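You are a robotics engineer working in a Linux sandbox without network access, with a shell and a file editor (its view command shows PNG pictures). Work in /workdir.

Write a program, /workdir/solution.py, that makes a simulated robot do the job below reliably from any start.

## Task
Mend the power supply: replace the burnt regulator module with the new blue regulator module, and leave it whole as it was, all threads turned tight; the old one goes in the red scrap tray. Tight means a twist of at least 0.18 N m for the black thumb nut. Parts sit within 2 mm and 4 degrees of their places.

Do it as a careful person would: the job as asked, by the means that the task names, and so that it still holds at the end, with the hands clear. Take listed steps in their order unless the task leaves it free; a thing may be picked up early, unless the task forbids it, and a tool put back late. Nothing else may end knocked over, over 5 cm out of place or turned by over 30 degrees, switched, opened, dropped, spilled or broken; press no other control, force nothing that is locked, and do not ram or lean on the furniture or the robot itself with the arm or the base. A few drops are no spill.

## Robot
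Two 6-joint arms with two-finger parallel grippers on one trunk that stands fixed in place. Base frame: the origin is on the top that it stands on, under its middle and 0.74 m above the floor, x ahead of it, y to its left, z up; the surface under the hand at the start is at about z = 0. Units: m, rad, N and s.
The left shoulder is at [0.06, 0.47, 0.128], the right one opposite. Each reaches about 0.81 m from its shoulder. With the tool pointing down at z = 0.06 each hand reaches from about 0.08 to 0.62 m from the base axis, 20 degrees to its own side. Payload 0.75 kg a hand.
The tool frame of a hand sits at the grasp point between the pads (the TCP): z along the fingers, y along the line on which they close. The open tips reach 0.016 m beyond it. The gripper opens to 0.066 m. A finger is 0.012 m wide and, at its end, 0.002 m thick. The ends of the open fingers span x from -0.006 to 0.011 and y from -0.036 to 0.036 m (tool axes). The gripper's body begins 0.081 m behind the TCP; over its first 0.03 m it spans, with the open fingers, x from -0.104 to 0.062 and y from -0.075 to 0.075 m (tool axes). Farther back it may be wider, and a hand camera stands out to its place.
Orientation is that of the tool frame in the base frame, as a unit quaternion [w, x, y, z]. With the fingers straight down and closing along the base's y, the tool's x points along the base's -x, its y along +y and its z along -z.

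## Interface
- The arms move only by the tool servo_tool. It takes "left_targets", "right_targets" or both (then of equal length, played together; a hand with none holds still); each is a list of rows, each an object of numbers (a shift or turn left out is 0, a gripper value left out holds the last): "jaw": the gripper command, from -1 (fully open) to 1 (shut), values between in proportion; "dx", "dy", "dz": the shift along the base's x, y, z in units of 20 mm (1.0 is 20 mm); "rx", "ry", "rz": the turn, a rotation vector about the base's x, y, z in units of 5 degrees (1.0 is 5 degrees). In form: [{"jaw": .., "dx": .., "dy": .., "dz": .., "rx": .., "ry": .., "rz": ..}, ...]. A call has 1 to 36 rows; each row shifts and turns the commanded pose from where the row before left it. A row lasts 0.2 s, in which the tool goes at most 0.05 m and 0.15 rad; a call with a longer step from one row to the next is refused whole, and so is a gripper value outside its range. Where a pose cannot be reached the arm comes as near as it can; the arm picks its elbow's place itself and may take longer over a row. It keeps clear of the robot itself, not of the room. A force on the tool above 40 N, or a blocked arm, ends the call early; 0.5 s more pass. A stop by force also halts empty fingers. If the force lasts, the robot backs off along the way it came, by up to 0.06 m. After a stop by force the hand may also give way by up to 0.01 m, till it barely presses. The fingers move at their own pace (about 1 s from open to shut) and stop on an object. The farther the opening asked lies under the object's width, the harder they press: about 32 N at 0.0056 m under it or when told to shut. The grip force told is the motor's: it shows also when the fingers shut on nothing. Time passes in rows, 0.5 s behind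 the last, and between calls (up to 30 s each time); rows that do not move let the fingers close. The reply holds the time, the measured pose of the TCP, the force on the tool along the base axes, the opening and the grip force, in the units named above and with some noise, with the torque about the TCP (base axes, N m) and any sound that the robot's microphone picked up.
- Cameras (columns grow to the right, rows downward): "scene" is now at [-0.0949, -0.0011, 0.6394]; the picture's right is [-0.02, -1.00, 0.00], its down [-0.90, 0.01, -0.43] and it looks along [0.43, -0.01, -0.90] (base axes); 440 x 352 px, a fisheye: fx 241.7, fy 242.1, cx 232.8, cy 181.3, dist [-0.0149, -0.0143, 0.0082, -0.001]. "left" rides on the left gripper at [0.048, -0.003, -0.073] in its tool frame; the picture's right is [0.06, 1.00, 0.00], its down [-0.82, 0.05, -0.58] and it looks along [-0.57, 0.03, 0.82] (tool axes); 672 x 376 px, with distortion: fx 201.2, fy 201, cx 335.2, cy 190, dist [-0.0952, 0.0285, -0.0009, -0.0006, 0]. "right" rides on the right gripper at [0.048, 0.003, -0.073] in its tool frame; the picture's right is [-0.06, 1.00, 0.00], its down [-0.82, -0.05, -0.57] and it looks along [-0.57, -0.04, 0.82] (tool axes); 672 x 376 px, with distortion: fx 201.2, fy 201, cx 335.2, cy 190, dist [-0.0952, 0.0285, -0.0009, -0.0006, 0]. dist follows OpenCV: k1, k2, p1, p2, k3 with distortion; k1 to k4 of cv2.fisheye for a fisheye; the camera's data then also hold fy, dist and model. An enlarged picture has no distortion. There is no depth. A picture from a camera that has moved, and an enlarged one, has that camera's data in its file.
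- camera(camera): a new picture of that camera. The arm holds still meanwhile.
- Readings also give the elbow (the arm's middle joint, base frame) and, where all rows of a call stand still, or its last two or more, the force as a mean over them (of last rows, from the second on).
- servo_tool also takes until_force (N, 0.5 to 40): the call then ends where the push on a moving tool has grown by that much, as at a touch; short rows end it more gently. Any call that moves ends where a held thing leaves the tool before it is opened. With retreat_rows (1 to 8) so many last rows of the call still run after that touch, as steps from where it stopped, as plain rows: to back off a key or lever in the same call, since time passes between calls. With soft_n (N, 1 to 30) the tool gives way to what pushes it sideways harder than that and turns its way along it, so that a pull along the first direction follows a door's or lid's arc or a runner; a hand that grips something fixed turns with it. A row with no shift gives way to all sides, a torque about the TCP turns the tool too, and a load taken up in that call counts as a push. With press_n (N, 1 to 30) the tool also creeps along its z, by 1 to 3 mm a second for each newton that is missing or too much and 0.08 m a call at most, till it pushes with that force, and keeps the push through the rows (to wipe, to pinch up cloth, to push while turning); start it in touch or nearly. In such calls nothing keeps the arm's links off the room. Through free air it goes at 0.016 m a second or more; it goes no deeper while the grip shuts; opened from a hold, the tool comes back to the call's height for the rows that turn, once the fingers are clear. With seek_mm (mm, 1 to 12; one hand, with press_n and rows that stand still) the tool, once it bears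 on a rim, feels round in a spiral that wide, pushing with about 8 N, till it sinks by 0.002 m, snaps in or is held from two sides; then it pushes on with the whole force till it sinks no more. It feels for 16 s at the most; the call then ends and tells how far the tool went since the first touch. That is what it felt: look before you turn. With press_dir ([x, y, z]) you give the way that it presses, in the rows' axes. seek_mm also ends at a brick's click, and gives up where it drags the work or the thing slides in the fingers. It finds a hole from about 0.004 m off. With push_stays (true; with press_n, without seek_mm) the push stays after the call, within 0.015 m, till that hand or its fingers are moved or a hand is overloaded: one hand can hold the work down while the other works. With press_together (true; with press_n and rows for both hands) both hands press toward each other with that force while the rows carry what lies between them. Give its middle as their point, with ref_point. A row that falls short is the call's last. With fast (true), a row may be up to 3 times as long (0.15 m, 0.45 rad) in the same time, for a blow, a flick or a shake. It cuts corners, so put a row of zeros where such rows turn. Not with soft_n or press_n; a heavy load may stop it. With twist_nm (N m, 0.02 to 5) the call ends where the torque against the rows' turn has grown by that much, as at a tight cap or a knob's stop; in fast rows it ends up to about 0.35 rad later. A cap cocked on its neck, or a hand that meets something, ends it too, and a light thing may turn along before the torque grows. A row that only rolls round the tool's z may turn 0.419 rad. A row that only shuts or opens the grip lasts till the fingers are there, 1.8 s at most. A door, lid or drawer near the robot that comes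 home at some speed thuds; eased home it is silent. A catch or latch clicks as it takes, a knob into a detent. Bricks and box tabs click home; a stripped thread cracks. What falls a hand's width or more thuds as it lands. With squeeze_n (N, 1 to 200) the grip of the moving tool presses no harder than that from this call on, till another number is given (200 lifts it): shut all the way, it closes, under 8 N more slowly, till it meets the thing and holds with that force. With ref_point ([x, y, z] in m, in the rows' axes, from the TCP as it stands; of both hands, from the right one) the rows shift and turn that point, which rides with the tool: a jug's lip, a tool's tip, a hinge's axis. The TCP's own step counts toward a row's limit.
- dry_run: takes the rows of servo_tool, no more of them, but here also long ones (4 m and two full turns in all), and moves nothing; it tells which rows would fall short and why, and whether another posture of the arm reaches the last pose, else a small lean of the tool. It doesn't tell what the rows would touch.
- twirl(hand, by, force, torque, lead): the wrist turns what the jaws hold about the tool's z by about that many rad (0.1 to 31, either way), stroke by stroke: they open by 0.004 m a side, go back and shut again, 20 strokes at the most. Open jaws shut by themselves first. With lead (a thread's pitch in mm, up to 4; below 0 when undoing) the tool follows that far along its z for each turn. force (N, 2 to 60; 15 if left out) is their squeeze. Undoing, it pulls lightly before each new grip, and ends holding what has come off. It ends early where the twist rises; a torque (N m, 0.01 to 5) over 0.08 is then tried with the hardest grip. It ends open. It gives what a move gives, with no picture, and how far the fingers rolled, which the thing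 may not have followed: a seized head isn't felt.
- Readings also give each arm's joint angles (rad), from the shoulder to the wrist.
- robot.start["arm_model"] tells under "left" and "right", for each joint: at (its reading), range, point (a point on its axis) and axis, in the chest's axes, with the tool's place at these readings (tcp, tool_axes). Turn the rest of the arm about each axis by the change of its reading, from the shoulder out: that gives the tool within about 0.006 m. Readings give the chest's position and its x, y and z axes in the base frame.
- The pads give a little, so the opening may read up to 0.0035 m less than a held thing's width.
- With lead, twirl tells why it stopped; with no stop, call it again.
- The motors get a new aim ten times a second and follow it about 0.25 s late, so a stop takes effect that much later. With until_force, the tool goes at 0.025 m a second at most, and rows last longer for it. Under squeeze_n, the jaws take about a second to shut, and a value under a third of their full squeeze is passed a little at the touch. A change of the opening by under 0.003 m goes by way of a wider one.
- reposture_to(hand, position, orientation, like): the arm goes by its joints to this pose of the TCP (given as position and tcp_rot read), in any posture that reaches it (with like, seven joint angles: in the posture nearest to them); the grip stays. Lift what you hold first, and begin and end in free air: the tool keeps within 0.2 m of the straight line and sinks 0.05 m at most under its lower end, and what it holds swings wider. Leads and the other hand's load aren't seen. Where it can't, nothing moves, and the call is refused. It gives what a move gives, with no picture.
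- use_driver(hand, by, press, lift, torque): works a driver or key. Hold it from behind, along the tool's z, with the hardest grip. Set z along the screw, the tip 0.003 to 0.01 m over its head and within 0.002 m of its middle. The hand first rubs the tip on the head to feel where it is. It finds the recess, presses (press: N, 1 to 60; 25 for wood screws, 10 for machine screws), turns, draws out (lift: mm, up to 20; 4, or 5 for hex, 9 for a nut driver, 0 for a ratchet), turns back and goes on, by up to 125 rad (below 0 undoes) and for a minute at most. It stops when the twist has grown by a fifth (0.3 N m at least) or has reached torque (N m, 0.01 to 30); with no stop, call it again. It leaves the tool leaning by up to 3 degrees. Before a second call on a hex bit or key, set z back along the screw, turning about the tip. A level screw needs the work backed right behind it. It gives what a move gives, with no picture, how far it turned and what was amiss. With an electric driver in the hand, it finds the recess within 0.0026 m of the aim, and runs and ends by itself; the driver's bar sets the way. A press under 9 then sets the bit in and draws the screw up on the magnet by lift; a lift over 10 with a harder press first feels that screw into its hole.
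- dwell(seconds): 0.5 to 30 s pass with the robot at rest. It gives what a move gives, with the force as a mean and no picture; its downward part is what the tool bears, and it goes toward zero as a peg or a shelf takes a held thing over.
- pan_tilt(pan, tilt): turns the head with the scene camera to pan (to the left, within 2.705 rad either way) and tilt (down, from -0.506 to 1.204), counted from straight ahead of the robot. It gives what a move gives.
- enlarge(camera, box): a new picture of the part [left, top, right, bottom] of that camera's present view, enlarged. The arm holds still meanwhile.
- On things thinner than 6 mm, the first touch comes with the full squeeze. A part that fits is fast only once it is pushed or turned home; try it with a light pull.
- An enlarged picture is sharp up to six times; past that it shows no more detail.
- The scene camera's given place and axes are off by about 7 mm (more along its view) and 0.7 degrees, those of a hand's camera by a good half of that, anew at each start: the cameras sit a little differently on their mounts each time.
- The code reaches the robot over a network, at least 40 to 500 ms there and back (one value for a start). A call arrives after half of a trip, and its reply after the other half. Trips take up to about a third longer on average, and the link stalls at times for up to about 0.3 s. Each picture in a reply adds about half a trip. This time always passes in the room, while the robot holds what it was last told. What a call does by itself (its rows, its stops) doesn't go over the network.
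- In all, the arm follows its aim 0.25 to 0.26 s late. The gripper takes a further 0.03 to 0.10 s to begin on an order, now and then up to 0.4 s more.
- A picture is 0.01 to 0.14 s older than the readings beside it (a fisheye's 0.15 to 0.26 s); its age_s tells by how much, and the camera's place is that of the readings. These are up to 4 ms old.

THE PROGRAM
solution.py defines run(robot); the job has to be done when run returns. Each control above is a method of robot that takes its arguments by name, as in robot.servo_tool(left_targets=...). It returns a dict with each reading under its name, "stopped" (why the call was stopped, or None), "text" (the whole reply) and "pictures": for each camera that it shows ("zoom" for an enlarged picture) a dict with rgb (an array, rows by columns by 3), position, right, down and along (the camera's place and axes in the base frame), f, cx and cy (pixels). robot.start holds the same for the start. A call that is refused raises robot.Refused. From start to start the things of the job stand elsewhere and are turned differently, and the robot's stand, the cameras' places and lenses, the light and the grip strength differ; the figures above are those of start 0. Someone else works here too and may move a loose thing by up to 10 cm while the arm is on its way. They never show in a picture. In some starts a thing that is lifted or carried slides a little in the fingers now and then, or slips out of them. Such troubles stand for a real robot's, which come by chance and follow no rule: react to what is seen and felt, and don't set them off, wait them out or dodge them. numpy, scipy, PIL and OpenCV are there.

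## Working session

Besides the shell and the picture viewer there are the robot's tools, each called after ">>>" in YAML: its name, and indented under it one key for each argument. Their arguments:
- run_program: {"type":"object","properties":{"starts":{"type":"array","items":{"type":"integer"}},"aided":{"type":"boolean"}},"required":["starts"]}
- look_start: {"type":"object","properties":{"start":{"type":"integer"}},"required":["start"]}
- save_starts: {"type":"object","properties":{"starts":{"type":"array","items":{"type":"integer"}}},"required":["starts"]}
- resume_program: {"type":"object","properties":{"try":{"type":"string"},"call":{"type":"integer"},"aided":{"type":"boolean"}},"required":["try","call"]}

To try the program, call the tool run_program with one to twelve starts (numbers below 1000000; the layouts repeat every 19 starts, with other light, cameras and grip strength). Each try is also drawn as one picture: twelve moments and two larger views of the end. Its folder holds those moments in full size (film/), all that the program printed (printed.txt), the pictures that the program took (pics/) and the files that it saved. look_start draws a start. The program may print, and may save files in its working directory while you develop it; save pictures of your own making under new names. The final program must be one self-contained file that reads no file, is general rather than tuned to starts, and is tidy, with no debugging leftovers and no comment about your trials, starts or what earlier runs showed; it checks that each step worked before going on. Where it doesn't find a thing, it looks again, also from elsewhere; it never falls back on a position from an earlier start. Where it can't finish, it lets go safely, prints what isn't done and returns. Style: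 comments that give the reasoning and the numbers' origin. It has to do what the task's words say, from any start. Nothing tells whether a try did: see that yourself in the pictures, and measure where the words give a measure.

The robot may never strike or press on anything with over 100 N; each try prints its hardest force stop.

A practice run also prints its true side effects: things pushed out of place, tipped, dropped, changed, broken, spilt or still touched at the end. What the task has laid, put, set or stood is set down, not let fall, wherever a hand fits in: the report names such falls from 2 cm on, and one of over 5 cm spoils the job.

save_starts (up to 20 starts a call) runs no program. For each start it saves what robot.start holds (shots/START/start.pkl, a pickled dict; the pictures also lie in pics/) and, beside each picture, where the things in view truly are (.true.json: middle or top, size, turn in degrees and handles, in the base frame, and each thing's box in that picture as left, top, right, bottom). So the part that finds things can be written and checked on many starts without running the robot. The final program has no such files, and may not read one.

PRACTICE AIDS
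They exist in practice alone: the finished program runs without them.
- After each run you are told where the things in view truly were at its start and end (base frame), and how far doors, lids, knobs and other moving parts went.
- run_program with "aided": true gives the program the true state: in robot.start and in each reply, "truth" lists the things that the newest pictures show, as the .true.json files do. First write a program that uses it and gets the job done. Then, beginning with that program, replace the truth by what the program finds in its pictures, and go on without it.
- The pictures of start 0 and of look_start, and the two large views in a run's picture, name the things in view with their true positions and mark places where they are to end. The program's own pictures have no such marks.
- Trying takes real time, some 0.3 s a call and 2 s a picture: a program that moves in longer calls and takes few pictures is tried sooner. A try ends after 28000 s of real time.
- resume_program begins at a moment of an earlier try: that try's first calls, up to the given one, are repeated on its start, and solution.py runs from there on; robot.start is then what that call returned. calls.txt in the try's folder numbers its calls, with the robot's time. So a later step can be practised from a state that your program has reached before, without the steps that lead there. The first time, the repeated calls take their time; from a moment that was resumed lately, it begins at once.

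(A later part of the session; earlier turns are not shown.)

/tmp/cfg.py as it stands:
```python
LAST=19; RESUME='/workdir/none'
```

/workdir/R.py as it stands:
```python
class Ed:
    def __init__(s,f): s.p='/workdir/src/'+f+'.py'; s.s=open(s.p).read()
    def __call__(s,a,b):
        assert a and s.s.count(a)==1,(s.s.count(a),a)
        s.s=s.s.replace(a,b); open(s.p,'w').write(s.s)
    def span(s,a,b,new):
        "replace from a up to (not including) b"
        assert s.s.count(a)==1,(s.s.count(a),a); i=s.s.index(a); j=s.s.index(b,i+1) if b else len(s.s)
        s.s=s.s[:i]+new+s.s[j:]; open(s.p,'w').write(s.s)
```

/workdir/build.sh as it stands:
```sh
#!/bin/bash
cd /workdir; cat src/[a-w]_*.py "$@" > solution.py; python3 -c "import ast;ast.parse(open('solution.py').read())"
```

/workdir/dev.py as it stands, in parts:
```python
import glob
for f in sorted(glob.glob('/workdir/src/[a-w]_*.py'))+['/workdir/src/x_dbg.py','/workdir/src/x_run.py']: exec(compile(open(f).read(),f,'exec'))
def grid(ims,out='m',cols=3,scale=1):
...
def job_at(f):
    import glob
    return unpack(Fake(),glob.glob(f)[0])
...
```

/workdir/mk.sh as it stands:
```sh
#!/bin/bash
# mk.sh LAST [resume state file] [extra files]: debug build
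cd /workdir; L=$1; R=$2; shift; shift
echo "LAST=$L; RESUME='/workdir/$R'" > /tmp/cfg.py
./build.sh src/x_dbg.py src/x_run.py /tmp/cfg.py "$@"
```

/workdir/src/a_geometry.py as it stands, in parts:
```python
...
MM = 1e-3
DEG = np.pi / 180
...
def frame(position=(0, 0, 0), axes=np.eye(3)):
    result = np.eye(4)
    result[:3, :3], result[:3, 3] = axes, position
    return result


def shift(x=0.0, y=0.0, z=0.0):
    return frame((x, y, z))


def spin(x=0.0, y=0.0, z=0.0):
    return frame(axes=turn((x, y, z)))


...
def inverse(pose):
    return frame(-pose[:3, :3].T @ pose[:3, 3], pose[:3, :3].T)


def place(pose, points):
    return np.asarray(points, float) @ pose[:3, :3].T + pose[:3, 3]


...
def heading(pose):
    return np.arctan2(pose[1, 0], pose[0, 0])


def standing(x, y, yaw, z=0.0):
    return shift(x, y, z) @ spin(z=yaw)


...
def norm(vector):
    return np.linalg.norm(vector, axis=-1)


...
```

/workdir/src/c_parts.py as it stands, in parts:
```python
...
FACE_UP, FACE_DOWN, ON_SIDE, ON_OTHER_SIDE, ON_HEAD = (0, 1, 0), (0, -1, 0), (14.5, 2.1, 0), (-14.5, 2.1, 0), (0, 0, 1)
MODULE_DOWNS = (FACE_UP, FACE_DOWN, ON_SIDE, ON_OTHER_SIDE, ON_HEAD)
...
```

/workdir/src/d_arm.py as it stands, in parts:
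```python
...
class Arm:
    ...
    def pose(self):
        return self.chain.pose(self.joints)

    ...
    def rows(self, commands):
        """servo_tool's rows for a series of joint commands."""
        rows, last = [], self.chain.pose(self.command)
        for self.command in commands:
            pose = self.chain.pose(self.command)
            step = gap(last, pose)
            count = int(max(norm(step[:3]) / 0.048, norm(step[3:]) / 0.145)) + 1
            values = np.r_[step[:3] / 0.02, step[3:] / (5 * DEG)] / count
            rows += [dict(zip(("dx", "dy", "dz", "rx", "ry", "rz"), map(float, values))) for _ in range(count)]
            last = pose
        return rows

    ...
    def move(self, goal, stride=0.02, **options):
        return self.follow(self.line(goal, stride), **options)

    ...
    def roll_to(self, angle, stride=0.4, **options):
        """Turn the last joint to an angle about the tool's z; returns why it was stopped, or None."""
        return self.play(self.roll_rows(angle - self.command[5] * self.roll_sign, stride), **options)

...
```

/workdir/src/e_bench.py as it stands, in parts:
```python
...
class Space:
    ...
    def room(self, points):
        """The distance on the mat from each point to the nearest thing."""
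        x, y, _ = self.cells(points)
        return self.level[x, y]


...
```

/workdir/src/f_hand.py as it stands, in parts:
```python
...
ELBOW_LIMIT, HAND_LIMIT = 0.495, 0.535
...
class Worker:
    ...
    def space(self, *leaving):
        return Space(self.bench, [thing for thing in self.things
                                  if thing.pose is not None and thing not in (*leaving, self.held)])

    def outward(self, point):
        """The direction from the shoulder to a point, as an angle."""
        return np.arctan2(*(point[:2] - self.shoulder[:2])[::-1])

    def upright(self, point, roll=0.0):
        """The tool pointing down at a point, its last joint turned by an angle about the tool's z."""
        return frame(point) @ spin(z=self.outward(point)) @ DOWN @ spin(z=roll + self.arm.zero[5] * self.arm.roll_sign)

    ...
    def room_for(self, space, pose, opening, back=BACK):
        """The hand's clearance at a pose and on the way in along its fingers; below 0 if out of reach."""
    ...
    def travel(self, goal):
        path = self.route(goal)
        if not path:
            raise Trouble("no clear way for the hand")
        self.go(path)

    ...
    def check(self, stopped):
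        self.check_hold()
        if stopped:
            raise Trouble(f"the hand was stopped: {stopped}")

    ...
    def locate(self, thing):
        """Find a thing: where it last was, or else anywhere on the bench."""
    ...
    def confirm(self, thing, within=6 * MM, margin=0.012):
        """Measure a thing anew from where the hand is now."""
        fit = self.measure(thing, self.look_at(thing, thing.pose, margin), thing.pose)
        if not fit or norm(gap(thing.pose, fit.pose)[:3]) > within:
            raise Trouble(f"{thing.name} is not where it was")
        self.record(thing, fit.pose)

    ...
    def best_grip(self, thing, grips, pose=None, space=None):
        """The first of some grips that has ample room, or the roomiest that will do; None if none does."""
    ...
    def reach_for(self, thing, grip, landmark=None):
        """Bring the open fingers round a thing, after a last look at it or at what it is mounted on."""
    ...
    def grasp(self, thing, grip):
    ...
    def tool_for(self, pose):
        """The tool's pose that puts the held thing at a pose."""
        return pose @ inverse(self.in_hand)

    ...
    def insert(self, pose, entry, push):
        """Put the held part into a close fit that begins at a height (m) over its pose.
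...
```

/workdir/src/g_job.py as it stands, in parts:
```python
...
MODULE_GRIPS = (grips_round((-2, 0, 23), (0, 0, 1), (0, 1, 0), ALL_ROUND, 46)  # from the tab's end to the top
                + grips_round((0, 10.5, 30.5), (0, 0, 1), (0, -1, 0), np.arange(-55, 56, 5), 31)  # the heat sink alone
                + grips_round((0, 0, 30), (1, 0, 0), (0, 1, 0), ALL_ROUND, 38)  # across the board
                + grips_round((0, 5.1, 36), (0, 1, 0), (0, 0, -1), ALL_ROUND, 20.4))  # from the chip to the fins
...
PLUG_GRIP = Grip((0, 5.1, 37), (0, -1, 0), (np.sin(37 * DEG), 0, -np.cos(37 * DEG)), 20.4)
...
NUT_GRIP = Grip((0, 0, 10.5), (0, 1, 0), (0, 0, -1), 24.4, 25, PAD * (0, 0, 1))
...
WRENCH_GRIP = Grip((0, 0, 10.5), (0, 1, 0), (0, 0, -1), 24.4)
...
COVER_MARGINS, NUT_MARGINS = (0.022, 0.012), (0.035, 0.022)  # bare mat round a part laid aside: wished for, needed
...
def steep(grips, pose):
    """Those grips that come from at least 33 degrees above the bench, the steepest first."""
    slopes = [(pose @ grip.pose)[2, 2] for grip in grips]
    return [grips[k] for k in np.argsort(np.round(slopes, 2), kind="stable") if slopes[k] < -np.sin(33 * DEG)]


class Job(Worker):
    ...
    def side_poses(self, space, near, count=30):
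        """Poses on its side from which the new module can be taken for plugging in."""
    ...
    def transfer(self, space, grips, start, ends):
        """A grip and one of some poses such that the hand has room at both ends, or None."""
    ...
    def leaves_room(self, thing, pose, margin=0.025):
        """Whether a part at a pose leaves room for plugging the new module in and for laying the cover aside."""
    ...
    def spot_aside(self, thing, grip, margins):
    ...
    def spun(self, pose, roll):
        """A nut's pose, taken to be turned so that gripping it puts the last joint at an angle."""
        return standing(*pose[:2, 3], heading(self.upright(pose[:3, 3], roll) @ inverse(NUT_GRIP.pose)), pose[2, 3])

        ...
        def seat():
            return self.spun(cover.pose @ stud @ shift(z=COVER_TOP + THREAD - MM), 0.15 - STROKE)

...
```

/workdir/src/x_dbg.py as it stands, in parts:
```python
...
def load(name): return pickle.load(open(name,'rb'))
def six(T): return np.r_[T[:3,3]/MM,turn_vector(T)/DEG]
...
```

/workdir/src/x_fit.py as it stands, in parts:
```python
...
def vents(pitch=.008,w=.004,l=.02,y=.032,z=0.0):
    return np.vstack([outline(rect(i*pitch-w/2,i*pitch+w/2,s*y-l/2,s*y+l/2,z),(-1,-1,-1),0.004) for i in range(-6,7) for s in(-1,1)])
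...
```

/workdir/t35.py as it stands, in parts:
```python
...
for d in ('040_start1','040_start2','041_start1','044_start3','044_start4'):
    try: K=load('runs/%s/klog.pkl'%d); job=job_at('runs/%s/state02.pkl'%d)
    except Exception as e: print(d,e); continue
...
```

```bash
cd /workdir && cat > /tmp/t.py <<'E'
import sys,json,re; sys.path.insert(0,'/workdir')
from dev import *
def show(run,calls):
    K=load('runs/%s/klog.pkl'%run); job=job_at('runs/%s/state06.pkl'%run); a=job.arm
    ids=[int(l.split()[0]) for l in open('runs/%s/calls.txt'%run) if 'servo_tool' in l]
    for c in calls:
        if c in ids:
            k=K[ids.index(c)]; p=a.chain.pose(k[1]+a.zero); print(run,c,six(p),(a.chain.pose(k[0]+a.zero)[:3,3]-p[:3,3])/MM,k[2],k[3])
show('049_start3',[452,453,454,455,456,474,475,476]); show('049_start4',[453,454,455]); show('049_start0',[376,377,378])
E
python3 /tmp/t.py | sed 's/np.float64//g; s/  */ /g'; grep -a -v "^trouble" runs/049_start3/printed.txt | head -5; ls runs/049_start3 | grep -v "^[fv][0-9]"
```

```text
049_start3 452 [259.96 60.28 61.68 126.7 127.7 -0.14] [-1.32 -1.51 8.66] [ 2.4 -5.7 1.8] [ 0.17 0.02 -0.01]
049_start3 453 [259.86 60.38 61.58 126.7 127.7 -0.14] [-1.22 -1.61 8.76] [1.5 0. 0.3] [-0.12 -0.07 0. ]
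049_start3 454 [ 257.06 64.17 72.36 -125.67 -125.95 -0.7 ] [ 1.27 -7.16 37. ] [ 1.3 -0.4 -15.1] [-0.28 -0.17 -0.08]
049_start3 455 [ 256.48 62.94 62.68 -126.14 -125.98 -0.54] [-2.28 0.71 -0.45] [ 2.8 -5.6 11.4] [ 0.25 0.11 -0.04]
049_start3 456 [ 256.49 62.84 62.6 -126.14 -125.98 -0.37] [-2.29 0.81 -0.36] [ 1.6 -3.8 1.7] [ 0.17 0.03 -0.01]
049_start3 474 [257.77 64.39 61.79 128.55 125.97 -0.13] [-0.26 -2.79 8.7 ] [ 1. -4.3 4.3] [0.2 0.09 0. ]
049_start3 475 [ 258.39 65.49 89.64 -128. -126.22 -0.34] [ 1.32 -4.82 22.12] [-0.9 1.2 -3.9] [-0.14 -0.05 0.01]
049_start3 476 [ 260.17 66.76 107.29 -127.42 -126.16 -0.66] [-0.19 -4.28 22.34] [-0.9 1.2 -4.4] [-0.18 -0.06 0.01]
049_start4 453 [ 260.75 56.03 58.7 -127.07 -126.93 -0.7 ] [ 2.65 -0.87 11.62] [ 1.5 -2.3 -0.6] [ 0.02 -0.01 -0.01]
049_start4 454 [ 260.53 56.24 83.89 -126.87 -126.5 -1.09] [ 4.39 -2.1 22.97] [-1.1 0. -4. ] [-0.18 -0.06 0.04]
049_start4 455 [ 260.76 56.65 98.8 -126.59 -126.3 -1.47] [ 3.67 -1.8 23.28] [ 0.2 1.2 -3.8] [-0.22 -0.03 0.03]
049_start0 376 [ 323.34 60.47 62.87 -61.19 -169.2 0.24] [ 3.95 -0.95 8.34] [-0.9 1. 0. ] [-0.14 -0.16 0.01]
049_start0 377 [ 322.69 60.67 88.37 -60.69 -169.08 -0.2 ] [ 5.01 -2.99 23.75] [-0.7 0.7 -4.7] [-0.22 -0.08 0.01]
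049_start0 378 [ 322.5 61.27 103.69 -60.36 -168.61 -0.97] [ 4.22 -2.89 23.94] [ 0.4 0.2 -5.3] [-0.16 -0.09 -0.01]
FAILED 9 fasten the first nut 736 Trouble('gave up')
calls.txt
film
film.png
klog.pkl
log.txt
pics
printed.txt
solution.py
state00.pkl
state01.pkl
state02.pkl
state03.pkl
state04.pkl
state05.pkl
state06.pkl
state07.pkl
state08.pkl
state09.pkl
survey70.pkl
```

```bash
cd /workdir && cat > /tmp/e.py <<'E'
import sys; sys.path.insert(0,'/workdir')
from R import Ed
r=Ed('g_job')
r.span('''    def side_poses(self, space, near, count=30):''','''    def transfer(self''','''    def side_poses(self, space, near):
        """Poses on its side into which the new module can be laid, and from which it can be taken for plugging in."""
        module, tried = self.new, []
        rest = module.rests[MODULE_DOWNS.index(ON_SIDE)]
        pointing = np.arctan2(*(rest @ PLUG_GRIP.pose)[1::-1, 2])
        turning = steep(steep(MODULE_GRIPS, module.rests[0]) + steep(MODULE_GRIPS, module.rests[1]), rest)
        for spot in self.spots(space, 0.05, near):
            if all(norm(spot - other) > 0.03 for other in tried):
                tried.append(spot)
                # Pointing straight away from the shoulder, the slanted hand would stretch its wrist out.
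                for off in np.array([45, 30, 60, 75, -45, -30, -60, -75]) * DEG:
                    pose = standing(*spot[:2], self.outward(spot) + off - pointing) @ rest
                    if (all(self.room_for(space, pose @ spin(x=slip) @ PLUG_GRIP.pose, PLUG_GRIP.opening) > 0.01
                            for slip in (-4 * DEG, 4 * DEG))
                            and self.best_grip(module, turning, pose, space) and self.leaves_room(module, pose)):
                        yield pose

''')
r('''sides = self.side_poses(space, module.pose[:3, 3])''','''sides = list(itertools.islice(self.side_poses(space, module.pose[:3, 3]), 30))''')
r('''if self.transfer(space, MODULE_GRIPS, stage, sides[:10]):''','''if self.transfer(space, MODULE_GRIPS, stage, sides):''')
r('''            for yaw in np.array([0, 30, -30, 60, -60, 90, -90]) * DEG:
                pose = standing(*spot[:2], heading(thing.pose) + yaw) @ thing.rests[0]
                if (space.room(place(pose, points)).min() > margin and place(pose, points)[:, 1].max() < HAND_LIMIT - 0.01
                        and self.room_for(space, pose @ grip.pose, grip.opening) > 0.0075):
''','''            for yaw in np.array([0, 30, -30, 60, -60, 90, -90]) * DEG:
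                like = self.spun(frame(spot), 0) if thing in self.nuts else thing.pose
                pose = standing(*spot[:2], heading(like) + yaw) @ thing.rests[0]
                if (space.room(place(pose, points)).min() > margin and place(pose, points)[:, 1].max() < HAND_LIMIT - 0.01
                        and self.room_for(space, pose @ grip.pose, grip.opening) > 0.0075
                        and self.room_for(space, shift(z=0.1) @ pose @ grip.pose, grip.opening, 0) > 0.018):
''')
r('''            pose = self.spun(self.spot_aside(thing, NUT_GRIP, NUT_MARGINS), 0)''','''            pose = self.spot_aside(thing, NUT_GRIP, NUT_MARGINS)''')
r('''    def reach_for_nut(self, nut, roll, grip):
        self.locate(self.cover)
''','''    def cover_behind(self, tool):
        """How far the cover's middle lies behind the tool's axis, where the fingers would hide its vents."""
        return max(0.0, 0.01 - place(inverse(tool), self.cover.pose[:3, 3])[0])

    def reach_for_nut(self, nut, grip):
        """Bring the open fingers round a nut on its stud; returns the last joint's angle."""
        self.locate(self.cover)
        roll = min((1.0, -0.6, 2.4), key=lambda roll: self.cover_behind(self.upright(nut.pose[:3, 3], roll)))
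''')
r('''        self.reach_for(nut, grip, self.cover)
''','''        self.reach_for(nut, grip, self.cover)
        return roll
''')
r('''            self.reach_for_nut(nut, 1.0, WRENCH_GRIP)
            self.grasp(nut, WRENCH_GRIP)
            self.check(arm.roll_to(0.2, 0.1))''','''            roll = self.reach_for_nut(nut, WRENCH_GRIP)
            self.grasp(nut, WRENCH_GRIP)
            self.check(arm.roll_to(roll - 0.8, 0.1))''')
r('''self.reach_for_nut(nut, 0, NUT_GRIP)''','''self.reach_for_nut(nut, NUT_GRIP)''')
r('''        self.travel(shift(z=0.025) @ self.tool_for(seat()))
        self.confirm(cover)
''','''        tool = self.tool_for(seat())
        self.travel(shift(z=0.045) @ tool @ shift(-self.cover_behind(tool)))
        self.confirm(cover)
        self.move(shift(z=0.045) @ self.tool_for(seat()))
''')
r=Ed('f_hand')
r('''            needs = (min(0.01, ends[0] - 2 * MM), 0.022, min(0.01, ends[1] - 2 * MM))''','''            needs = (min(0.01, ends[0] - 2 * MM), 0.022, min(0.01, ends[1] - 2 * MM))''')
E
python3 /tmp/e.py; cat > /tmp/t.py <<'E'
import sys; sys.path.insert(0,'/workdir')
from dev import *
for s in (0,3,4,5,6,7):
    t=time.time()
    job=job_at('runs/049_start%d/state02.pkl'%s); m=job.new; space=job.space(m)
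    sides=list(itertools.islice(job.side_poses(space,m.pose[:3,3]),30)); mv=job.transfer(space,MODULE_GRIPS,m.pose,sides)
    print(s,len(sides),mv is not None,round(time.time()-t,1))
    if not mv:
        spots = job.spots(space, 0.07, m.pose[:3, 3])[:40:8]
        for spot, rest, yaw in itertools.product(spots, m.rests[:2], np.arange(8) * np.pi / 4):
            stage = standing(*spot[:2], job.outward(spot) + yaw) @ rest
            if job.transfer(space, MODULE_GRIPS, stage, sides):
                mv = job.transfer(space, MODULE_GRIPS, m.pose, [stage])
                if mv: print('  stage',six(stage),round(time.time()-t,1)); break
E
python3 /tmp/t.py
```

```text
0 30 True 1.3
3 12 False 1.2
  stage [106.54  81.35  15.3  -86.79  28.04 -28.04] 1.4
4 19 True 1.7
5 19 False 1.7
  stage [411.56 360.12  15.3  -87.72 -23.65  23.65] 2.1
6 25 False 2.3
  stage [ 85.82 121.89  15.3  -86.38  29.79 -29.79] 2.4
7 11 True 1.7
```

```bash
cd /workdir && ./mk.sh 19 none
```

```text
(no output)
```

>>> run_program:
  starts: [5,6,7,8,9,10,11,12]
  aided: true

```text
start 5: the program ran to its end; ended at 1517 s after 874 calls; force stops 0; side effects: none; picture: runs/050_start5/film.png
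truly, at the start (base frame, m): power supply chassis middle [0.395, 0.104, 0.042], turned -59.0 degrees; power supply cover middle [0.395, 0.104, 0.053], turned -59.0 degrees; blue regulator module middle [0.309, 0.339, 0.01], turned 57.0 degrees; black thumb nut middle [0.365, 0.154, 0.079], turned -59.0 degrees; black thumb nut middle [0.425, 0.055, 0.079], turned -59.0 degrees; red scrap tray top [0.191, 0.153, 0.004], turned -142.0 degrees; serial card middle [0.298, -0.127, 0.044], turned -90.0 degrees; video card middle [0.266, -0.127, 0.044], turned -90.0 degrees; processor card middle [0.33, -0.127, 0.044], turned -90.0 degrees; memory card middle [0.234, -0.127, 0.044], turned -90.0 degrees; sound card middle [0.362, -0.127, 0.044], turned -90.0 degrees; program card middle [0.394, -0.127, 0.044], turned -90.0 degrees; pink card holder middle [0.315, -0.127, 0.018], turned -90.0 degrees; spacer sleeve middle [0.452, -0.077, 0.046], turned 90.0 degrees; spacer sleeve middle [0.452, -0.123, 0.046], turned 90.0 degrees; red scrap tray middle [0.191, 0.153, 0.014], turned 38.0 degrees
truly, at the end (base frame, m): power supply chassis middle [0.385, 0.112, 0.042], turned -61.0 degrees; power supply cover middle [0.385, 0.112, 0.053], turned -62.0 degrees; blue regulator module middle [0.402, 0.09, 0.041], turned -61.0 degrees; black thumb nut middle [0.357, 0.163, 0.079], turned 109.0 degrees; black thumb nut middle [0.412, 0.061, 0.079], turned -73.0 degrees; burnt regulator module middle [0.18, 0.151, 0.022], turned 81.0 degrees; red scrap tray top [0.191, 0.153, 0.004], turned -142.0 degrees; pink module holder middle [0.285, 0.266, 0.011], turned -90.0 degrees; red scrap tray middle [0.191, 0.153, 0.014], turned 38.0 degrees; holding bar middle [0.34,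 -0.422, 0.018], turned -90.0 degrees; pink bar rest middle [0.34, -0.422, 0.007], turned -90.0 degrees; power supply leaflet middle [0.623, 0.186, 0.133], turned -90.0 degrees; spacer sleeve middle [0.452, -0.077, 0.046], turned 90.0 degrees; serial card middle [0.298, -0.127, 0.044], turned -90.0 degrees; processor card middle [0.33, -0.127, 0.044], turned -90.0 degrees; video card middle [0.266, -0.127, 0.044], turned -90.0 degrees
trouble: the new module slipped out of the fingers
looking for the new module again
trouble: the burnt module sticks in its socket
a thumb nut is tightened to 0.32 N m
a thumb nut is tightened to 0.27 N m

start 6: the program ran to its end; ended at 1224 s after 795 calls; force stops 0; side effects: none; picture: runs/050_start6/film.png
truly, at the start (base frame, m): power supply chassis middle [0.261, 0.032, 0.042], turned -92.0 degrees; power supply cover middle [0.261, 0.032, 0.053], turned -92.0 degrees; blue regulator module middle [0.27, 0.183, 0.01], turned 144.0 degrees; black thumb nut middle [0.263, 0.09, 0.079], turned -92.0 degrees; black thumb nut middle [0.26, -0.026, 0.079], turned -92.0 degrees; red scrap tray top [0.389, 0.247, 0.004], turned 19.0 degrees; sound card middle [0.362, -0.127, 0.044], turned -90.0 degrees; processor card middle [0.33, -0.127, 0.044], turned -90.0 degrees; program card middle [0.394, -0.127, 0.044], turned -90.0 degrees; serial card middle [0.298, -0.127, 0.044], turned -90.0 degrees; video card middle [0.266, -0.127, 0.044], turned -90.0 degrees; spacer sleeve middle [0.452, -0.078, 0.046], turned 90.0 degrees; spacer sleeve middle [0.452, -0.124, 0.046], turned 90.0 degrees; memory card middle [0.234, -0.127, 0.044], turned -90.0 degrees; pink card holder middle [0.315, -0.127, 0.018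], turned -90.0 degrees; green blade fuse middle [0.452, -0.172, 0.024], turned -90.0 degrees
truly, at the end (base frame, m): power supply chassis middle [0.247, 0.046, 0.042], turned -98.0 degrees; power supply cover middle [0.248, 0.046, 0.053], turned -98.0 degrees; blue regulator module middle [0.248, 0.018, 0.042], turned -98.0 degrees; black thumb nut middle [0.256, 0.103, 0.079], turned -49.0 degrees; black thumb nut middle [0.239, -0.012, 0.079], turned -18.0 degrees; burnt regulator module middle [0.386, 0.237, 0.022], turned 164.0 degrees; red scrap tray top [0.39, 0.247, 0.004], turned 19.0 degrees; pink module holder middle [0.285, 0.265, 0.011], turned -90.0 degrees; red scrap tray middle [0.39, 0.247, 0.014], turned -161.0 degrees; holding bar middle [0.34, -0.423, 0.018], turned -90.0 degrees; pink bar rest middle [0.34, -0.423, 0.007], turned -90.0 degrees; power supply leaflet middle [0.568, 0.278, 0.133], turned -91.0 degrees; spacer sleeve middle [0.452, -0.078, 0.046], turned 90.0 degrees; video card middle [0.266, -0.127, 0.044], turned -90.0 degrees; serial card middle [0.298, -0.127, 0.044], turned -90.0 degrees; memory card middle [0.234, -0.127, 0.044], turned -90.0 degrees
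a thumb nut is tightened to 0.30 N m
a thumb nut is tightened to 0.33 N m

start 7: the program ran to its end; ended at 1180 s after 718 calls; force stops 0; side effects: none; picture: runs/050_start7/film.png
truly, at the start (base frame, m): power supply chassis middle [0.206, 0.076, 0.042], turned -94.0 degrees; power supply cover middle [0.206, 0.076, 0.053], turned -94.0 degrees; blue regulator module middle [0.244, 0.376, 0.01], turned 157.0 degrees; black thumb nut middle [0.211, 0.134, 0.079], turned -94.0 degrees; black thumb nut middle [0.202, 0.018, 0.079], turned -94.0 degrees; red scrap tray top [0.389, 0.232, 0.004], turned 10.0 degrees; holding bar middle [0.29, -0.423, 0.018], turned -90.0 degrees; pink bar rest middle [0.29, -0.423, 0.007], turned -90.0 degrees; computer leaflet middle [0.564, -0.298, 0.133], turned -90.0 degrees; pink module holder middle [0.235, 0.265, 0.011], turned -90.0 degrees; green blade fuse middle [0.402, -0.172, 0.024], turned -90.0 degrees; red scrap tray middle [0.389, 0.232, 0.014], turned -170.0 degrees; program card middle [0.344, -0.127, 0.044], turned -90.0 degrees; spacer sleeve middle [0.402, -0.124, 0.046], turned 90.0 degrees; sound card middle [0.312, -0.127, 0.044], turned -90.0 degrees; pink peg holder middle [0.402, -0.128, 0.013], turned -90.0 degrees
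truly, at the end (base frame, m): power supply chassis middle [0.197, 0.09, 0.042], turned -98.0 degrees; power supply cover middle [0.197, 0.091, 0.053], turned -98.0 degrees; blue regulator module middle [0.198, 0.062, 0.041], turned -98.0 degrees; black thumb nut middle [0.206, 0.148, 0.079], turned 126.0 degrees; black thumb nut middle [0.189, 0.033, 0.079], turned 86.0 degrees; burnt regulator module middle [0.392, 0.224, 0.022], turned -163.0 degrees; red scrap tray top [0.389, 0.232, 0.004], turned 10.0 degrees; pink module holder middle [0.235, 0.265, 0.011], turned -90.0 degrees; red scrap tray middle [0.389, 0.232, 0.014], turned -170.0 degrees; holding bar middle [0.29, -0.423, 0.018], turned -90.0 degrees; pink bar rest middle [0.29, -0.423, 0.007], turned -90.0 degrees; power supply leaflet middle [0.599, 0.202, 0.133], turned -91.0 degrees; spacer sleeve middle [0.402, -0.078, 0.046], turned 90.0 degrees; computer leaflet middle [0.564, -0.298, 0.133], turned -90.0 degrees; processor card middle [0.28, -0.127, 0.044], turned -90.0 degrees; serial card middle [0.248, -0.127, 0.044], turned -90.0 degrees
a thumb nut is tightened to 0.31 N m
a thumb nut is tightened to 0.30 N m

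start 8: the program ran to its end; ended at 1355 s after 812 calls; force stops 0; side effects: none; picture: runs/050_start8/film.png
truly, at the start (base frame, m): power supply chassis middle [0.324, 0.06, 0.042], turned -80.0 degrees; power supply cover middle [0.324, 0.06, 0.053], turned -80.0 degrees; blue regulator module middle [0.199, 0.243, 0.01], turned -176.0 degrees; black thumb nut middle [0.314, 0.117, 0.079], turned -80.0 degrees; black thumb nut middle [0.333, 0.003, 0.079], turned -80.0 degrees; red scrap tray top [0.4, 0.259, 0.004], turned 128.0 degrees; holding bar middle [0.34, -0.423, 0.018], turned -90.0 degrees; pink bar rest middle [0.34, -0.423, 0.007], turned -90.0 degrees; red scrap tray middle [0.4, 0.259, 0.014], turned -52.0 degrees; pink module holder middle [0.285, 0.265, 0.011], turned -90.0 degrees; computer leaflet middle [0.614, -0.298, 0.133], turned -90.0 degrees; power supply leaflet middle [0.638, 0.165, 0.133], turned -99.0 degrees; green blade fuse middle [0.452, -0.172, 0.024], turned -90.0 degrees; program card middle [0.394, -0.127, 0.044], turned -90.0 degrees; sound card middle [0.362, -0.127, 0.044], turned -90.0 degrees; processor card middle [0.33, -0.127, 0.044], turned -90.0 degrees
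truly, at the end (base frame, m): power supply chassis middle [0.317, 0.068, 0.042], turned -82.0 degrees; power supply cover middle [0.317, 0.068, 0.053], turned -82.0 degrees; blue regulator module middle [0.326, 0.041, 0.042], turned -81.0 degrees; black thumb nut middle [0.308, 0.125, 0.079], turned -37.0 degrees; black thumb nut middle [0.325, 0.01, 0.079], turned -62.0 degrees; burnt regulator module middle [0.396, 0.27, 0.022], turned 10.0 degrees; red scrap tray top [0.4, 0.257, 0.004], turned 127.0 degrees; pink module holder middle [0.285, 0.265, 0.011], turned -90.0 degrees; red scrap tray middle [0.4, 0.257, 0.014], turned -53.0 degrees; holding bar middle [0.34, -0.423, 0.018], turned -90.0 degrees; pink bar rest middle [0.34, -0.423, 0.007], turned -90.0 degrees; spacer sleeve middle [0.452, -0.078, 0.046], turned 90.0 degrees; power supply leaflet middle [0.638, 0.165, 0.133], turned -99.0 degrees; serial card middle [0.298, -0.127, 0.044], turned -90.0 degrees; processor card middle [0.33, -0.127, 0.044], turned -90.0 degrees; video card middle [0.266, -0.127, 0.044], turned -90.0 degrees
trouble: the cover slipped out of the fingers
looking for the cover again
a thumb nut is tightened to 0.30 N m
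a thumb nut is tightened to 0.29 N m

start 9: the program ran to its end; ended at 1371 s after 879 calls; force stops 0; side effects: none; picture: runs/050_start9/film.png
truly, at the start (base frame, m): power supply chassis middle [0.273, 0.078, 0.042], turned -121.0 degrees; power supply cover middle [0.273, 0.078, 0.053], turned -121.0 degrees; blue regulator module middle [0.288, 0.362, 0.01], turned 128.0 degrees; black thumb nut middle [0.303, 0.128, 0.079], turned -121.0 degrees; black thumb nut middle [0.244, 0.028, 0.079], turned -121.0 degrees; red scrap tray top [0.398, 0.317, 0.004], turned 78.0 degrees; holding bar middle [0.34, -0.423, 0.018], turned -90.0 degrees; pink bar rest middle [0.34, -0.423, 0.007], turned -90.0 degrees; computer leaflet middle [0.614, -0.298, 0.133], turned -90.0 degrees; red scrap tray middle [0.398, 0.317, 0.014], turned -102.0 degrees; pink module holder middle [0.285, 0.265, 0.011], turned -90.0 degrees; green blade fuse middle [0.452, -0.172, 0.024], turned -90.0 degrees; program card middle [0.394, -0.127, 0.044], turned -90.0 degrees; sound card middle [0.362, -0.127, 0.044], turned -90.0 degrees; processor card middle [0.33, -0.127, 0.044], turned -90.0 degrees; spacer sleeve middle [0.452, -0.124, 0.046], turned 90.0 degrees
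truly, at the end (base frame, m): power supply chassis middle [0.272, 0.078, 0.042], turned -120.0 degrees; power supply cover middle [0.272, 0.078, 0.053], turned -120.0 degrees; blue regulator module middle [0.263, 0.051, 0.042], turned -120.0 degrees; black thumb nut middle [0.301, 0.128, 0.079], turned -79.0 degrees; black thumb nut middle [0.243, 0.027, 0.079], turned -2.0 degrees; burnt regulator module middle [0.394, 0.323, 0.022], turned 43.0 degrees; red scrap tray top [0.399, 0.317, 0.004], turned 78.0 degrees; pink module holder middle [0.285, 0.265, 0.011], turned -90.0 degrees; red scrap tray middle [0.399, 0.317, 0.014], turned -102.0 degrees; holding bar middle [0.34, -0.423, 0.018], turned -90.0 degrees; pink bar rest middle [0.34, -0.423, 0.007], turned -90.0 degrees; spacer sleeve middle [0.452, -0.078, 0.046], turned 90.0 degrees; power supply leaflet middle [0.649, 0.195, 0.133], turned -91.0 degrees; serial card middle [0.298, -0.127, 0.044], turned -90.0 degrees; processor card middle [0.33, -0.127, 0.044], turned -90.0 degrees; video card middle [0.266, -0.127, 0.044], turned -90.0 degrees
trouble: the burnt module sticks in its socket
trouble: the burnt module sticks in its socket
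a thumb nut is tightened to 0.31 N m
a thumb nut is tightened to 0.33 N m

start 10: the program ran to its end; ended at 528 s after 280 calls; force stops 0; side effects: none; picture: runs/050_start10/film.png
truly, at the start (base frame, m): power supply chassis middle [0.202, 0.102, 0.042], turned -54.0 degrees; power supply cover middle [0.202, 0.102, 0.053], turned -54.0 degrees; blue regulator module middle [0.409, 0.232, 0.01], turned 0.0 degrees; black thumb nut middle [0.168, 0.149, 0.079], turned -54.0 degrees; black thumb nut middle [0.235, 0.055, 0.079], turned -54.0 degrees; red scrap tray top [0.417, 0.105, 0.004], turned -78.0 degrees; holding bar middle [0.34, -0.423, 0.018], turned -90.0 degrees; pink bar rest middle [0.34, -0.423, 0.007], turned -90.0 degrees; pink module holder middle [0.408, 0.287, 0.011], turned -105.0 degrees; computer leaflet middle [0.614, -0.298, 0.133], turned -90.0 degrees; power supply leaflet middle [0.63, 0.242, 0.133], turned -79.0 degrees; red scrap tray middle [0.417, 0.105, 0.014], turned 102.0 degrees; green blade fuse middle [0.452, -0.172, 0.024], turned -90.0 degrees; program card middle [0.394, -0.127, 0.044], turned -90.0 degrees; sound card middle [0.362, -0.127, 0.044], turned -90.0 degrees; processor card middle [0.33, -0.127, 0.044], turned -90.0 degrees
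truly, at the end (base frame, m): power supply chassis middle [0.201, 0.101, 0.042], turned -41.0 degrees; power supply cover middle [0.201, 0.101, 0.053], turned -41.0 degrees; blue regulator module middle [0.319, 0.332, 0.01], turned -97.0 degrees; black thumb nut middle [0.158, 0.139, 0.079], turned -41.0 degrees; black thumb nut middle [0.245, 0.062, 0.079], turned -41.0 degrees; red scrap tray top [0.417, 0.105, 0.004], turned -78.0 degrees; pink module holder middle [0.408, 0.287, 0.011], turned -105.0 degrees; holding bar middle [0.34, -0.423, 0.018], turned -90.0 degrees; red scrap tray middle [0.417, 0.105, 0.014], turned 102.0 degrees; pink bar rest middle [0.34, -0.423, 0.007], turned -90.0 degrees; power supply leaflet middle [0.63, 0.242, 0.133], turned -79.0 degrees; video card middle [0.266, -0.127, 0.044], turned -90.0 degrees; serial card middle [0.298, -0.127, 0.044], turned -90.0 degrees; memory card middle [0.234, -0.127, 0.044], turned -90.0 degrees; processor card middle [0.33, -0.127, 0.044], turned -90.0 degrees; sound card middle [0.362, -0.127, 0.044], turned -90.0 degrees
trouble: the hand's camera could not be calibrated
trouble: the hand's camera could not be calibrated
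trouble: there is no room to turn the new module
trouble: there is no room to turn the new module
trouble: there is no room to turn the new module
trouble: there is no room to turn the new module
trouble: there is no room to turn the new module
trouble: there is no room to turn the new module
FAILED 2 turn the new module on its side 280 Trouble('gave up')

start 11: the program ran to its end; ended at 1418 s after 887 calls; force stops 0; side effects: none; picture: runs/050_start11/film.png
truly, at the start (base frame, m): power supply chassis middle [0.409, 0.056, 0.042], turned -95.0 degrees; power supply cover middle [0.409, 0.056, 0.053], turned -95.0 degrees; blue regulator module middle [0.308, 0.191, 0.01], turned -17.0 degrees; black thumb nut middle [0.414, 0.114, 0.079], turned -95.0 degrees; black thumb nut middle [0.405, -0.002, 0.079], turned -95.0 degrees; red scrap tray top [0.413, 0.237, 0.004], turned 9.0 degrees; sound card middle [0.362, -0.127, 0.044], turned -90.0 degrees; processor card middle [0.33, -0.127, 0.044], turned -90.0 degrees; program card middle [0.394, -0.127, 0.044], turned -90.0 degrees; serial card middle [0.298, -0.127, 0.044], turned -90.0 degrees; video card middle [0.266, -0.127, 0.044], turned -90.0 degrees; spacer sleeve middle [0.452, -0.077, 0.046], turned 90.0 degrees; spacer sleeve middle [0.452, -0.123, 0.046], turned 90.0 degrees; memory card middle [0.234, -0.127, 0.044], turned -90.0 degrees; pink card holder middle [0.315, -0.127, 0.018], turned -90.0 degrees; green blade fuse middle [0.452, -0.171, 0.024], turned -90.0 degrees
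truly, at the end (base frame, m): power supply chassis middle [0.407, 0.057, 0.042], turned -94.0 degrees; power supply cover middle [0.408, 0.056, 0.053], turned -94.0 degrees; blue regulator module middle [0.41, 0.029, 0.041], turned -94.0 degrees; black thumb nut middle [0.411, 0.115, 0.079], turned -66.0 degrees; black thumb nut middle [0.403, -0.001, 0.079], turned 15.0 degrees; burnt regulator module middle [0.407, 0.232, 0.022], turned 105.0 degrees; red scrap tray top [0.413, 0.237, 0.004], turned 9.0 degrees; pink module holder middle [0.285, 0.266, 0.011], turned -90.0 degrees; red scrap tray middle [0.413, 0.237, 0.014], turned -171.0 degrees; holding bar middle [0.34, -0.422, 0.018], turned -90.0 degrees; pink bar rest middle [0.34, -0.422, 0.007], turned -90.0 degrees; power supply leaflet middle [0.618, 0.268, 0.133], turned -86.0 degrees; spacer sleeve middle [0.452, -0.077, 0.046], turned 90.0 degrees; video card middle [0.266, -0.127, 0.044], turned -90.0 degrees; serial card middle [0.298, -0.127, 0.044], turned -90.0 degrees; processor card middle [0.33, -0.127, 0.044], turned -90.0 degrees
a thumb nut is tightened to 0.31 N m
a thumb nut is tightened to 0.31 N m

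start 12: the program ran to its end; ended at 309 s after 158 calls; force stops 0; side effects: none; picture: runs/050_start12/film.png
truly, at the start (base frame, m): power supply chassis middle [0.315, 0.053, 0.042], turned -137.0 degrees; power supply cover middle [0.315, 0.053, 0.053], turned -137.0 degrees; blue regulator module middle [0.143, 0.302, 0.01], turned -143.0 degrees; black thumb nut middle [0.358, 0.092, 0.079], turned -137.0 degrees; black thumb nut middle [0.273, 0.013, 0.079], turned -137.0 degrees; red scrap tray top [0.407, 0.221, 0.004], turned 81.0 degrees; sound card middle [0.362, -0.127, 0.044], turned -90.0 degrees; processor card middle [0.33, -0.127, 0.044], turned -90.0 degrees; program card middle [0.394, -0.127, 0.044], turned -90.0 degrees; serial card middle [0.298, -0.127, 0.044], turned -90.0 degrees; video card middle [0.266, -0.127, 0.044], turned -90.0 degrees; spacer sleeve middle [0.452, -0.078, 0.046], turned 90.0 degrees; spacer sleeve middle [0.452, -0.124, 0.046], turned 90.0 degrees; memory card middle [0.234, -0.127, 0.044], turned -90.0 degrees; pink card holder middle [0.315, -0.127, 0.018], turned -90.0 degrees; green blade fuse middle [0.452, -0.172, 0.024], turned -90.0 degrees
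truly, at the end (base frame, m): power supply chassis middle [0.315, 0.053, 0.042], turned -137.0 degrees; power supply cover middle [0.315, 0.053, 0.053], turned -137.0 degrees; blue regulator module middle [0.143, 0.302, 0.01], turned -143.0 degrees; black thumb nut middle [0.358, 0.092, 0.079], turned -137.0 degrees; black thumb nut middle [0.273, 0.013, 0.079], turned -137.0 degrees; red scrap tray top [0.407, 0.221, 0.004], turned 81.0 degrees; pink module holder middle [0.285, 0.265, 0.011], turned -90.0 degrees; holding bar middle [0.34, -0.423, 0.018], turned -90.0 degrees; red scrap tray middle [0.407, 0.221, 0.014], turned -99.0 degrees; pink bar rest middle [0.34, -0.423, 0.007], turned -90.0 degrees; video card middle [0.266, -0.127, 0.044], turned -90.0 degrees; serial card middle [0.298, -0.127, 0.044], turned -90.0 degrees; memory card middle [0.234, -0.127, 0.044], turned -90.0 degrees; processor card middle [0.33, -0.127, 0.044], turned -90.0 degrees; sound card middle [0.362, -0.127, 0.044], turned -90.0 degrees; program card middle [0.394, -0.127, 0.044], turned -90.0 degrees
trouble: the hand was stopped: the arm fell short
trouble: the hand was stopped: the arm fell short
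trouble: the hand was stopped: the arm fell short
trouble: the hand was stopped: the arm fell short
trouble: the hand was stopped: the arm fell short
trouble: the hand was stopped: the arm fell short
FAILED 2 turn the new module on its side 158 Trouble('gave up')
```

```bash
cd /workdir
./L 050_start10 | grep -a "cal\|zero\|TROUBLE\|=====\|move\|slide " | cut -c1-150 | head -50; ./L 050_start12 66 | head -24 | cut -c1-170
```

```text
[0] ===== 0 get ready 0 cpu 0.5375
[13] cal False (312, 312, [11.17, -3.65, 0.3 , -0.23, -0.7 , 1.61]))
[17] cal False (312, 312, [-1.04, -1.49, 2.86, -0.75, -0.07, -0.23]))
[21] cal False (306, 306, [-0.25, 0.12, 0. , 0.16, -0.14, 0.07]))
[25] cal False (312, 312, [ 0.57, 3.59, -0.47, 0.39, 0.27, -0.03]))
[29] cal False (312, 312, [ 0.13, -0.29, 0.12, -0.34, 0.07, -0.04]))
[34] cal False (312, 312, [-0.46, 0.01, 0.36, 0.02, 0.32, -0.07]))
[38] cal False (312, 312, [-0.15, 0.06, 0.08, -0. , 0.14, 0. ]))
[38] zero [ 0. 0.18 -0.22 0.63 0.74 -1.9 ] mount [-5.3 -1.6 -1.6 -0.19 -0.41 -0.13] 1.3183
[38] TROUBLE the hand's camera could not be calibrated 3 ['ion.py", line 1501, in prepare', 'n.py", line 1542, in calibrate']
[51] cal False (312, 312, [11.23, -3.83, 0.57, -0.28, -0.72, 1.63]))
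[55] cal False (312, 312, [-1. , -1.55, 2.82, -0.73, -0.09, -0.26]))
[59] cal False (306, 306, [-0.47, 0.37, -0.36, 0.17, -0.1 , 0. ]))
[63] cal False (312, 312, [-0.06, 2.04, -0.2 , 0.46, 0.29, -0.05]))
[67] cal False (312, 312, [-0.3 , -0.57, 0.27, -0.39, 0.14, -0.07]))
[72] cal False (312, 312, [-0.08, -0.22, 0.51, 0.03, 0.35, -0.07]))
[76] cal False (312, 312, [-0.33, 0.04, 0.19, -0.04, 0.23, -0.02]))
[76] zero [-0. 0.1 -0.08 0.67 0.72 -1.94] mount [-5.33 -1.67 -1.98 -0.18 -0.4 -0.12] 2.3809
[76] TROUBLE the hand's camera could not be calibrated 3 ['ion.py", line 1501, in prepare', 'n.py", line 1542, in calibrate']
[89] cal True (312, 312, [ 3.56, -5.45, 0.96, -0.63, -0.37, 1.68]))
[92] cal True (312, 312, [ 0.44, -2.28, 1.08, -0.78, -0.15, -0.25]))
[95] cal True (306, 306, [ 0.03, 0.51, 0.33, 0.11, 0.05, -0.04]))
[98] cal True (312, 312, [-0.18, 1.18, -0.07, 0.4 , 0.18, -0.02]))
[101] cal True (312, 312, [-0.1 , -0.83, 0.08, -0.31, 0.04, -0.04]))
[105] cal True (312, 312, [-0.47, -0.07, 0.42, 0.01, 0.3 , -0.04]))
[108] cal True (312, 312, [-0.03, -0.07, 0.24, -0.02, 0.06, -0.01]))
[108] zero [ 0. 0.1 -0.09 0.61 0.71 -2.07] mount [-5.51 -1.5 -1.73 -0.14 -0.3 -0.36] 1.9329
[149] ===== 1 bring the supply within reach 287.3 cpu 54.3192
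[152] slide [ 0. 0. 0. 0.06 0.02 16. ] 1
[201] ===== 2 turn the new module on its side 360.4 cpu 59.4762
[204] TROUBLE there is no room to turn the new module 2 [' line 1684, in turn_new_module']
[207] move 110 0.031 [-0.34 0. -0.94] [ 0.01 0.34 -0.94] [0.32 0.22 0.01]
[235] move 136 0.031 [-0.01 -0.71 -0.71] [-0.08 0.8 -0.6 ] [0.34 0.31 0.02]
[268] TROUBLE there is no room to turn the new module 2 [' line 1684, in turn_new_module']
[271] TROUBLE there is no room to turn the new module 2 [' line 1684, in turn_new_module']
[274] TROUBLE there is no room to turn the new module 2 [' line 1684, in turn_new_module']
[277] TROUBLE there is no room to turn the new module 2 [' line 1684, in turn_new_module']
[280] TROUBLE there is no room to turn the new module 2 [' line 1684, in turn_new_module']
[280] Traceback (most recent call last):
[70] survey 10
[70] truth the cover [309.25 48.07 52.75] off [-5.75 -4.93 -0.25] yaw -137.0
[70] candidate the scrap tray 0.93 [397.93 237.71 14. ]
[70] travel 1 15 18
[73] fit the scrap tray 66 0.18 0.68 [ 2.24 -1.85 -0. -0. 0. 0.99]
[73] fit the scrap tray 336 0.91 0.92 [ 0.04 -1.09 -0.1 0.15 -0.02 0.5 ]
[73] truth the scrap tray [402.74 215.83 13.9 ] off [-4.26 -5.17 -0.1 ] yaw -99.0
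[73] candidate the new module 0.88 [137.3 313.53 10.2 ]
[73] travel 1 13 1
[76] fit the new module 75 0.2 0.45 [-1.02 -0.37 0.05 -0.02 -0. 3.39]
[76] fit the new module 275 0.71 0.85 [ 0.12 0.25 0.17 0.01 -0.03 0.68]
[76] truth the new module [139.81 299.5 10.37] off [-3.19 -2.5 0.37] yaw -143.0
[76] ===== 1 bring the supply within reach 142.4 cpu 20.1263
[76] travel 1 16 18
[79] fit cover (312, 312, [-0.29, -0.31, 0.04, -0.21, 0.03, 0.01]))
[79] truth the cover [308.99 47.96 52.78] off [-6.01 -5.04 -0.22] yaw -137.0
[79] ===== 2 turn the new module on its side 149.0 cpu 24.0564
[79] travel 1 16 18
[82] fit the new module 212 0.52 0.86 [-0.3 -0.03 0.12 0.05 0.04 0.19]
[82] fit the new module 211 0.52 0.86 [-0.56 -0.2 0.14 0.04 0.03 0.92]
[82] truth the new module [139.57 299.52 10.47] off [-3.43 -2.48 0.47] yaw -143.0
[82] move 38 0.046 [-0.49 -0.36 -0.79] [-0.44 -0.54 -0.72] [0.16 0.09 0.02]
[83] travel 5 31 0
[86] fit the new module 312 0.89 0.85 [ 0.16 -0.18 0.02 0.04 0.03 0.13]
```

```bash
cd /workdir && ./L 050_start12 86 | head -22 | cut -c1-190; sed -n 86,100p runs/050_start12/calls.txt | cut -c1-200; ls runs/050_start10/pics | head -8; python3 - <<'E'
import sys; sys.path.insert(0,'/workdir')
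from dev import *
fs=sorted(glob.glob('runs/050_start10/pics/*.png')); print([f.split('/')[-1] for f in fs[:12]])
E
```

```text
[86] fit the new module 312 0.89 0.85 [ 0.16 -0.18 0.02 0.04 0.03 0.13]
[86] truth the new module [139.77 299.37 10.46] off [-3.23 -2.63 0.46] yaw -143.0
[88] TROUBLE the hand was stopped: the arm fell short 7 [' line 1686, in turn_new_module', 'lution.py", line 1328, in take', 'n.py", line 1307, in reach_for', 'lution.py", line 1107, in move
[89] travel 5 23 5
[93] fit the new module 368 0.67 0.79 [-0.14 -0.03 -0.01 0.06 0.06 -0.29]
[93] fit the new module 376 0.69 0.79 [-0.54 -0.22 -0.02 0.05 0.05 0.68]
[93] truth the new module [139.45 299.32 10.15] off [-3.55 -2.68 0.15] yaw -143.0
[93] move 38 0.046 [-0.49 -0.36 -0.79] [-0.44 -0.54 -0.72] [0.16 0.09 0.02]
[94] travel 5 23 0
[97] fit the new module 302 0.86 0.85 [-0.01 0.29 0.01 0.08 0.05 0.17]
[97] truth the new module [139.48 299.66 10.12] off [-3.52 -2.34 0.12] yaw -143.0
[104] TROUBLE the hand was stopped: the arm fell short 7 [' line 1686, in turn_new_module', 'lution.py", line 1328, in take', 'n.py", line 1307, in reach_for', 'lution.py", line 1107, in mov
[105] travel 5 24 6
[109] fit the new module 388 0.71 0.79 [-0.16 -0.31 -0.02 0.04 0.05 -0.21]
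[109] fit the new module 391 0.71 0.79 [-0.38 -0.59 -0.03 0.04 0.05 0.64]
[109] truth the new module [139.31 299.23 10.15] off [-3.69 -2.77 0.15] yaw -143.0
[109] move 38 0.046 [-0.49 -0.36 -0.79] [-0.44 -0.54 -0.72] [0.16 0.09 0.02]
[110] travel 6 26 2
[113] fit the new module 308 0.88 0.85 [-0.02 0.14 0.03 0.07 0.04 0.2 ]
[113] truth the new module [139.35 299.42 10.14] off [-3.65 -2.58 0.14] yaw -143.0
[116] TROUBLE the hand was stopped: the arm fell short 7 [' line 1686, in turn_new_module', 'lution.py", line 1328, in take', 'n.py", line 1307, in reach_for', 'lution.py", line 1107, in mov
[117] travel 5 23 6
86 170.6 s enlarge
87 172.5 s servo_tool
88 173.5 s servo_tool
89 174.5 s reposture_to
90 180.4 s servo_tool
91 181.6 s servo_tool
92 182.6 s servo_tool
93 182.9 s enlarge
94 186.1 s servo_tool
95 191.8 s servo_tool
96 192.8 s servo_tool
97 193.1 s enlarge
98 195.0 s servo_tool
99 196.4 s servo_tool
100 197.8 s servo_tool
000_left.json
000_left.png
000_right.json
000_right.png
000_scene.json
000_scene.png
009_zoom.json
009_zoom.png
['000_left.png', '000_right.png', '000_scene.png', '009_zoom.png', '010_zoom.png', '014_zoom.png', '015_zoom.png', '019_zoom.png', '020_zoom.png', '024_zoom.png', '025_zoom.png', '029_zoom.png']
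```

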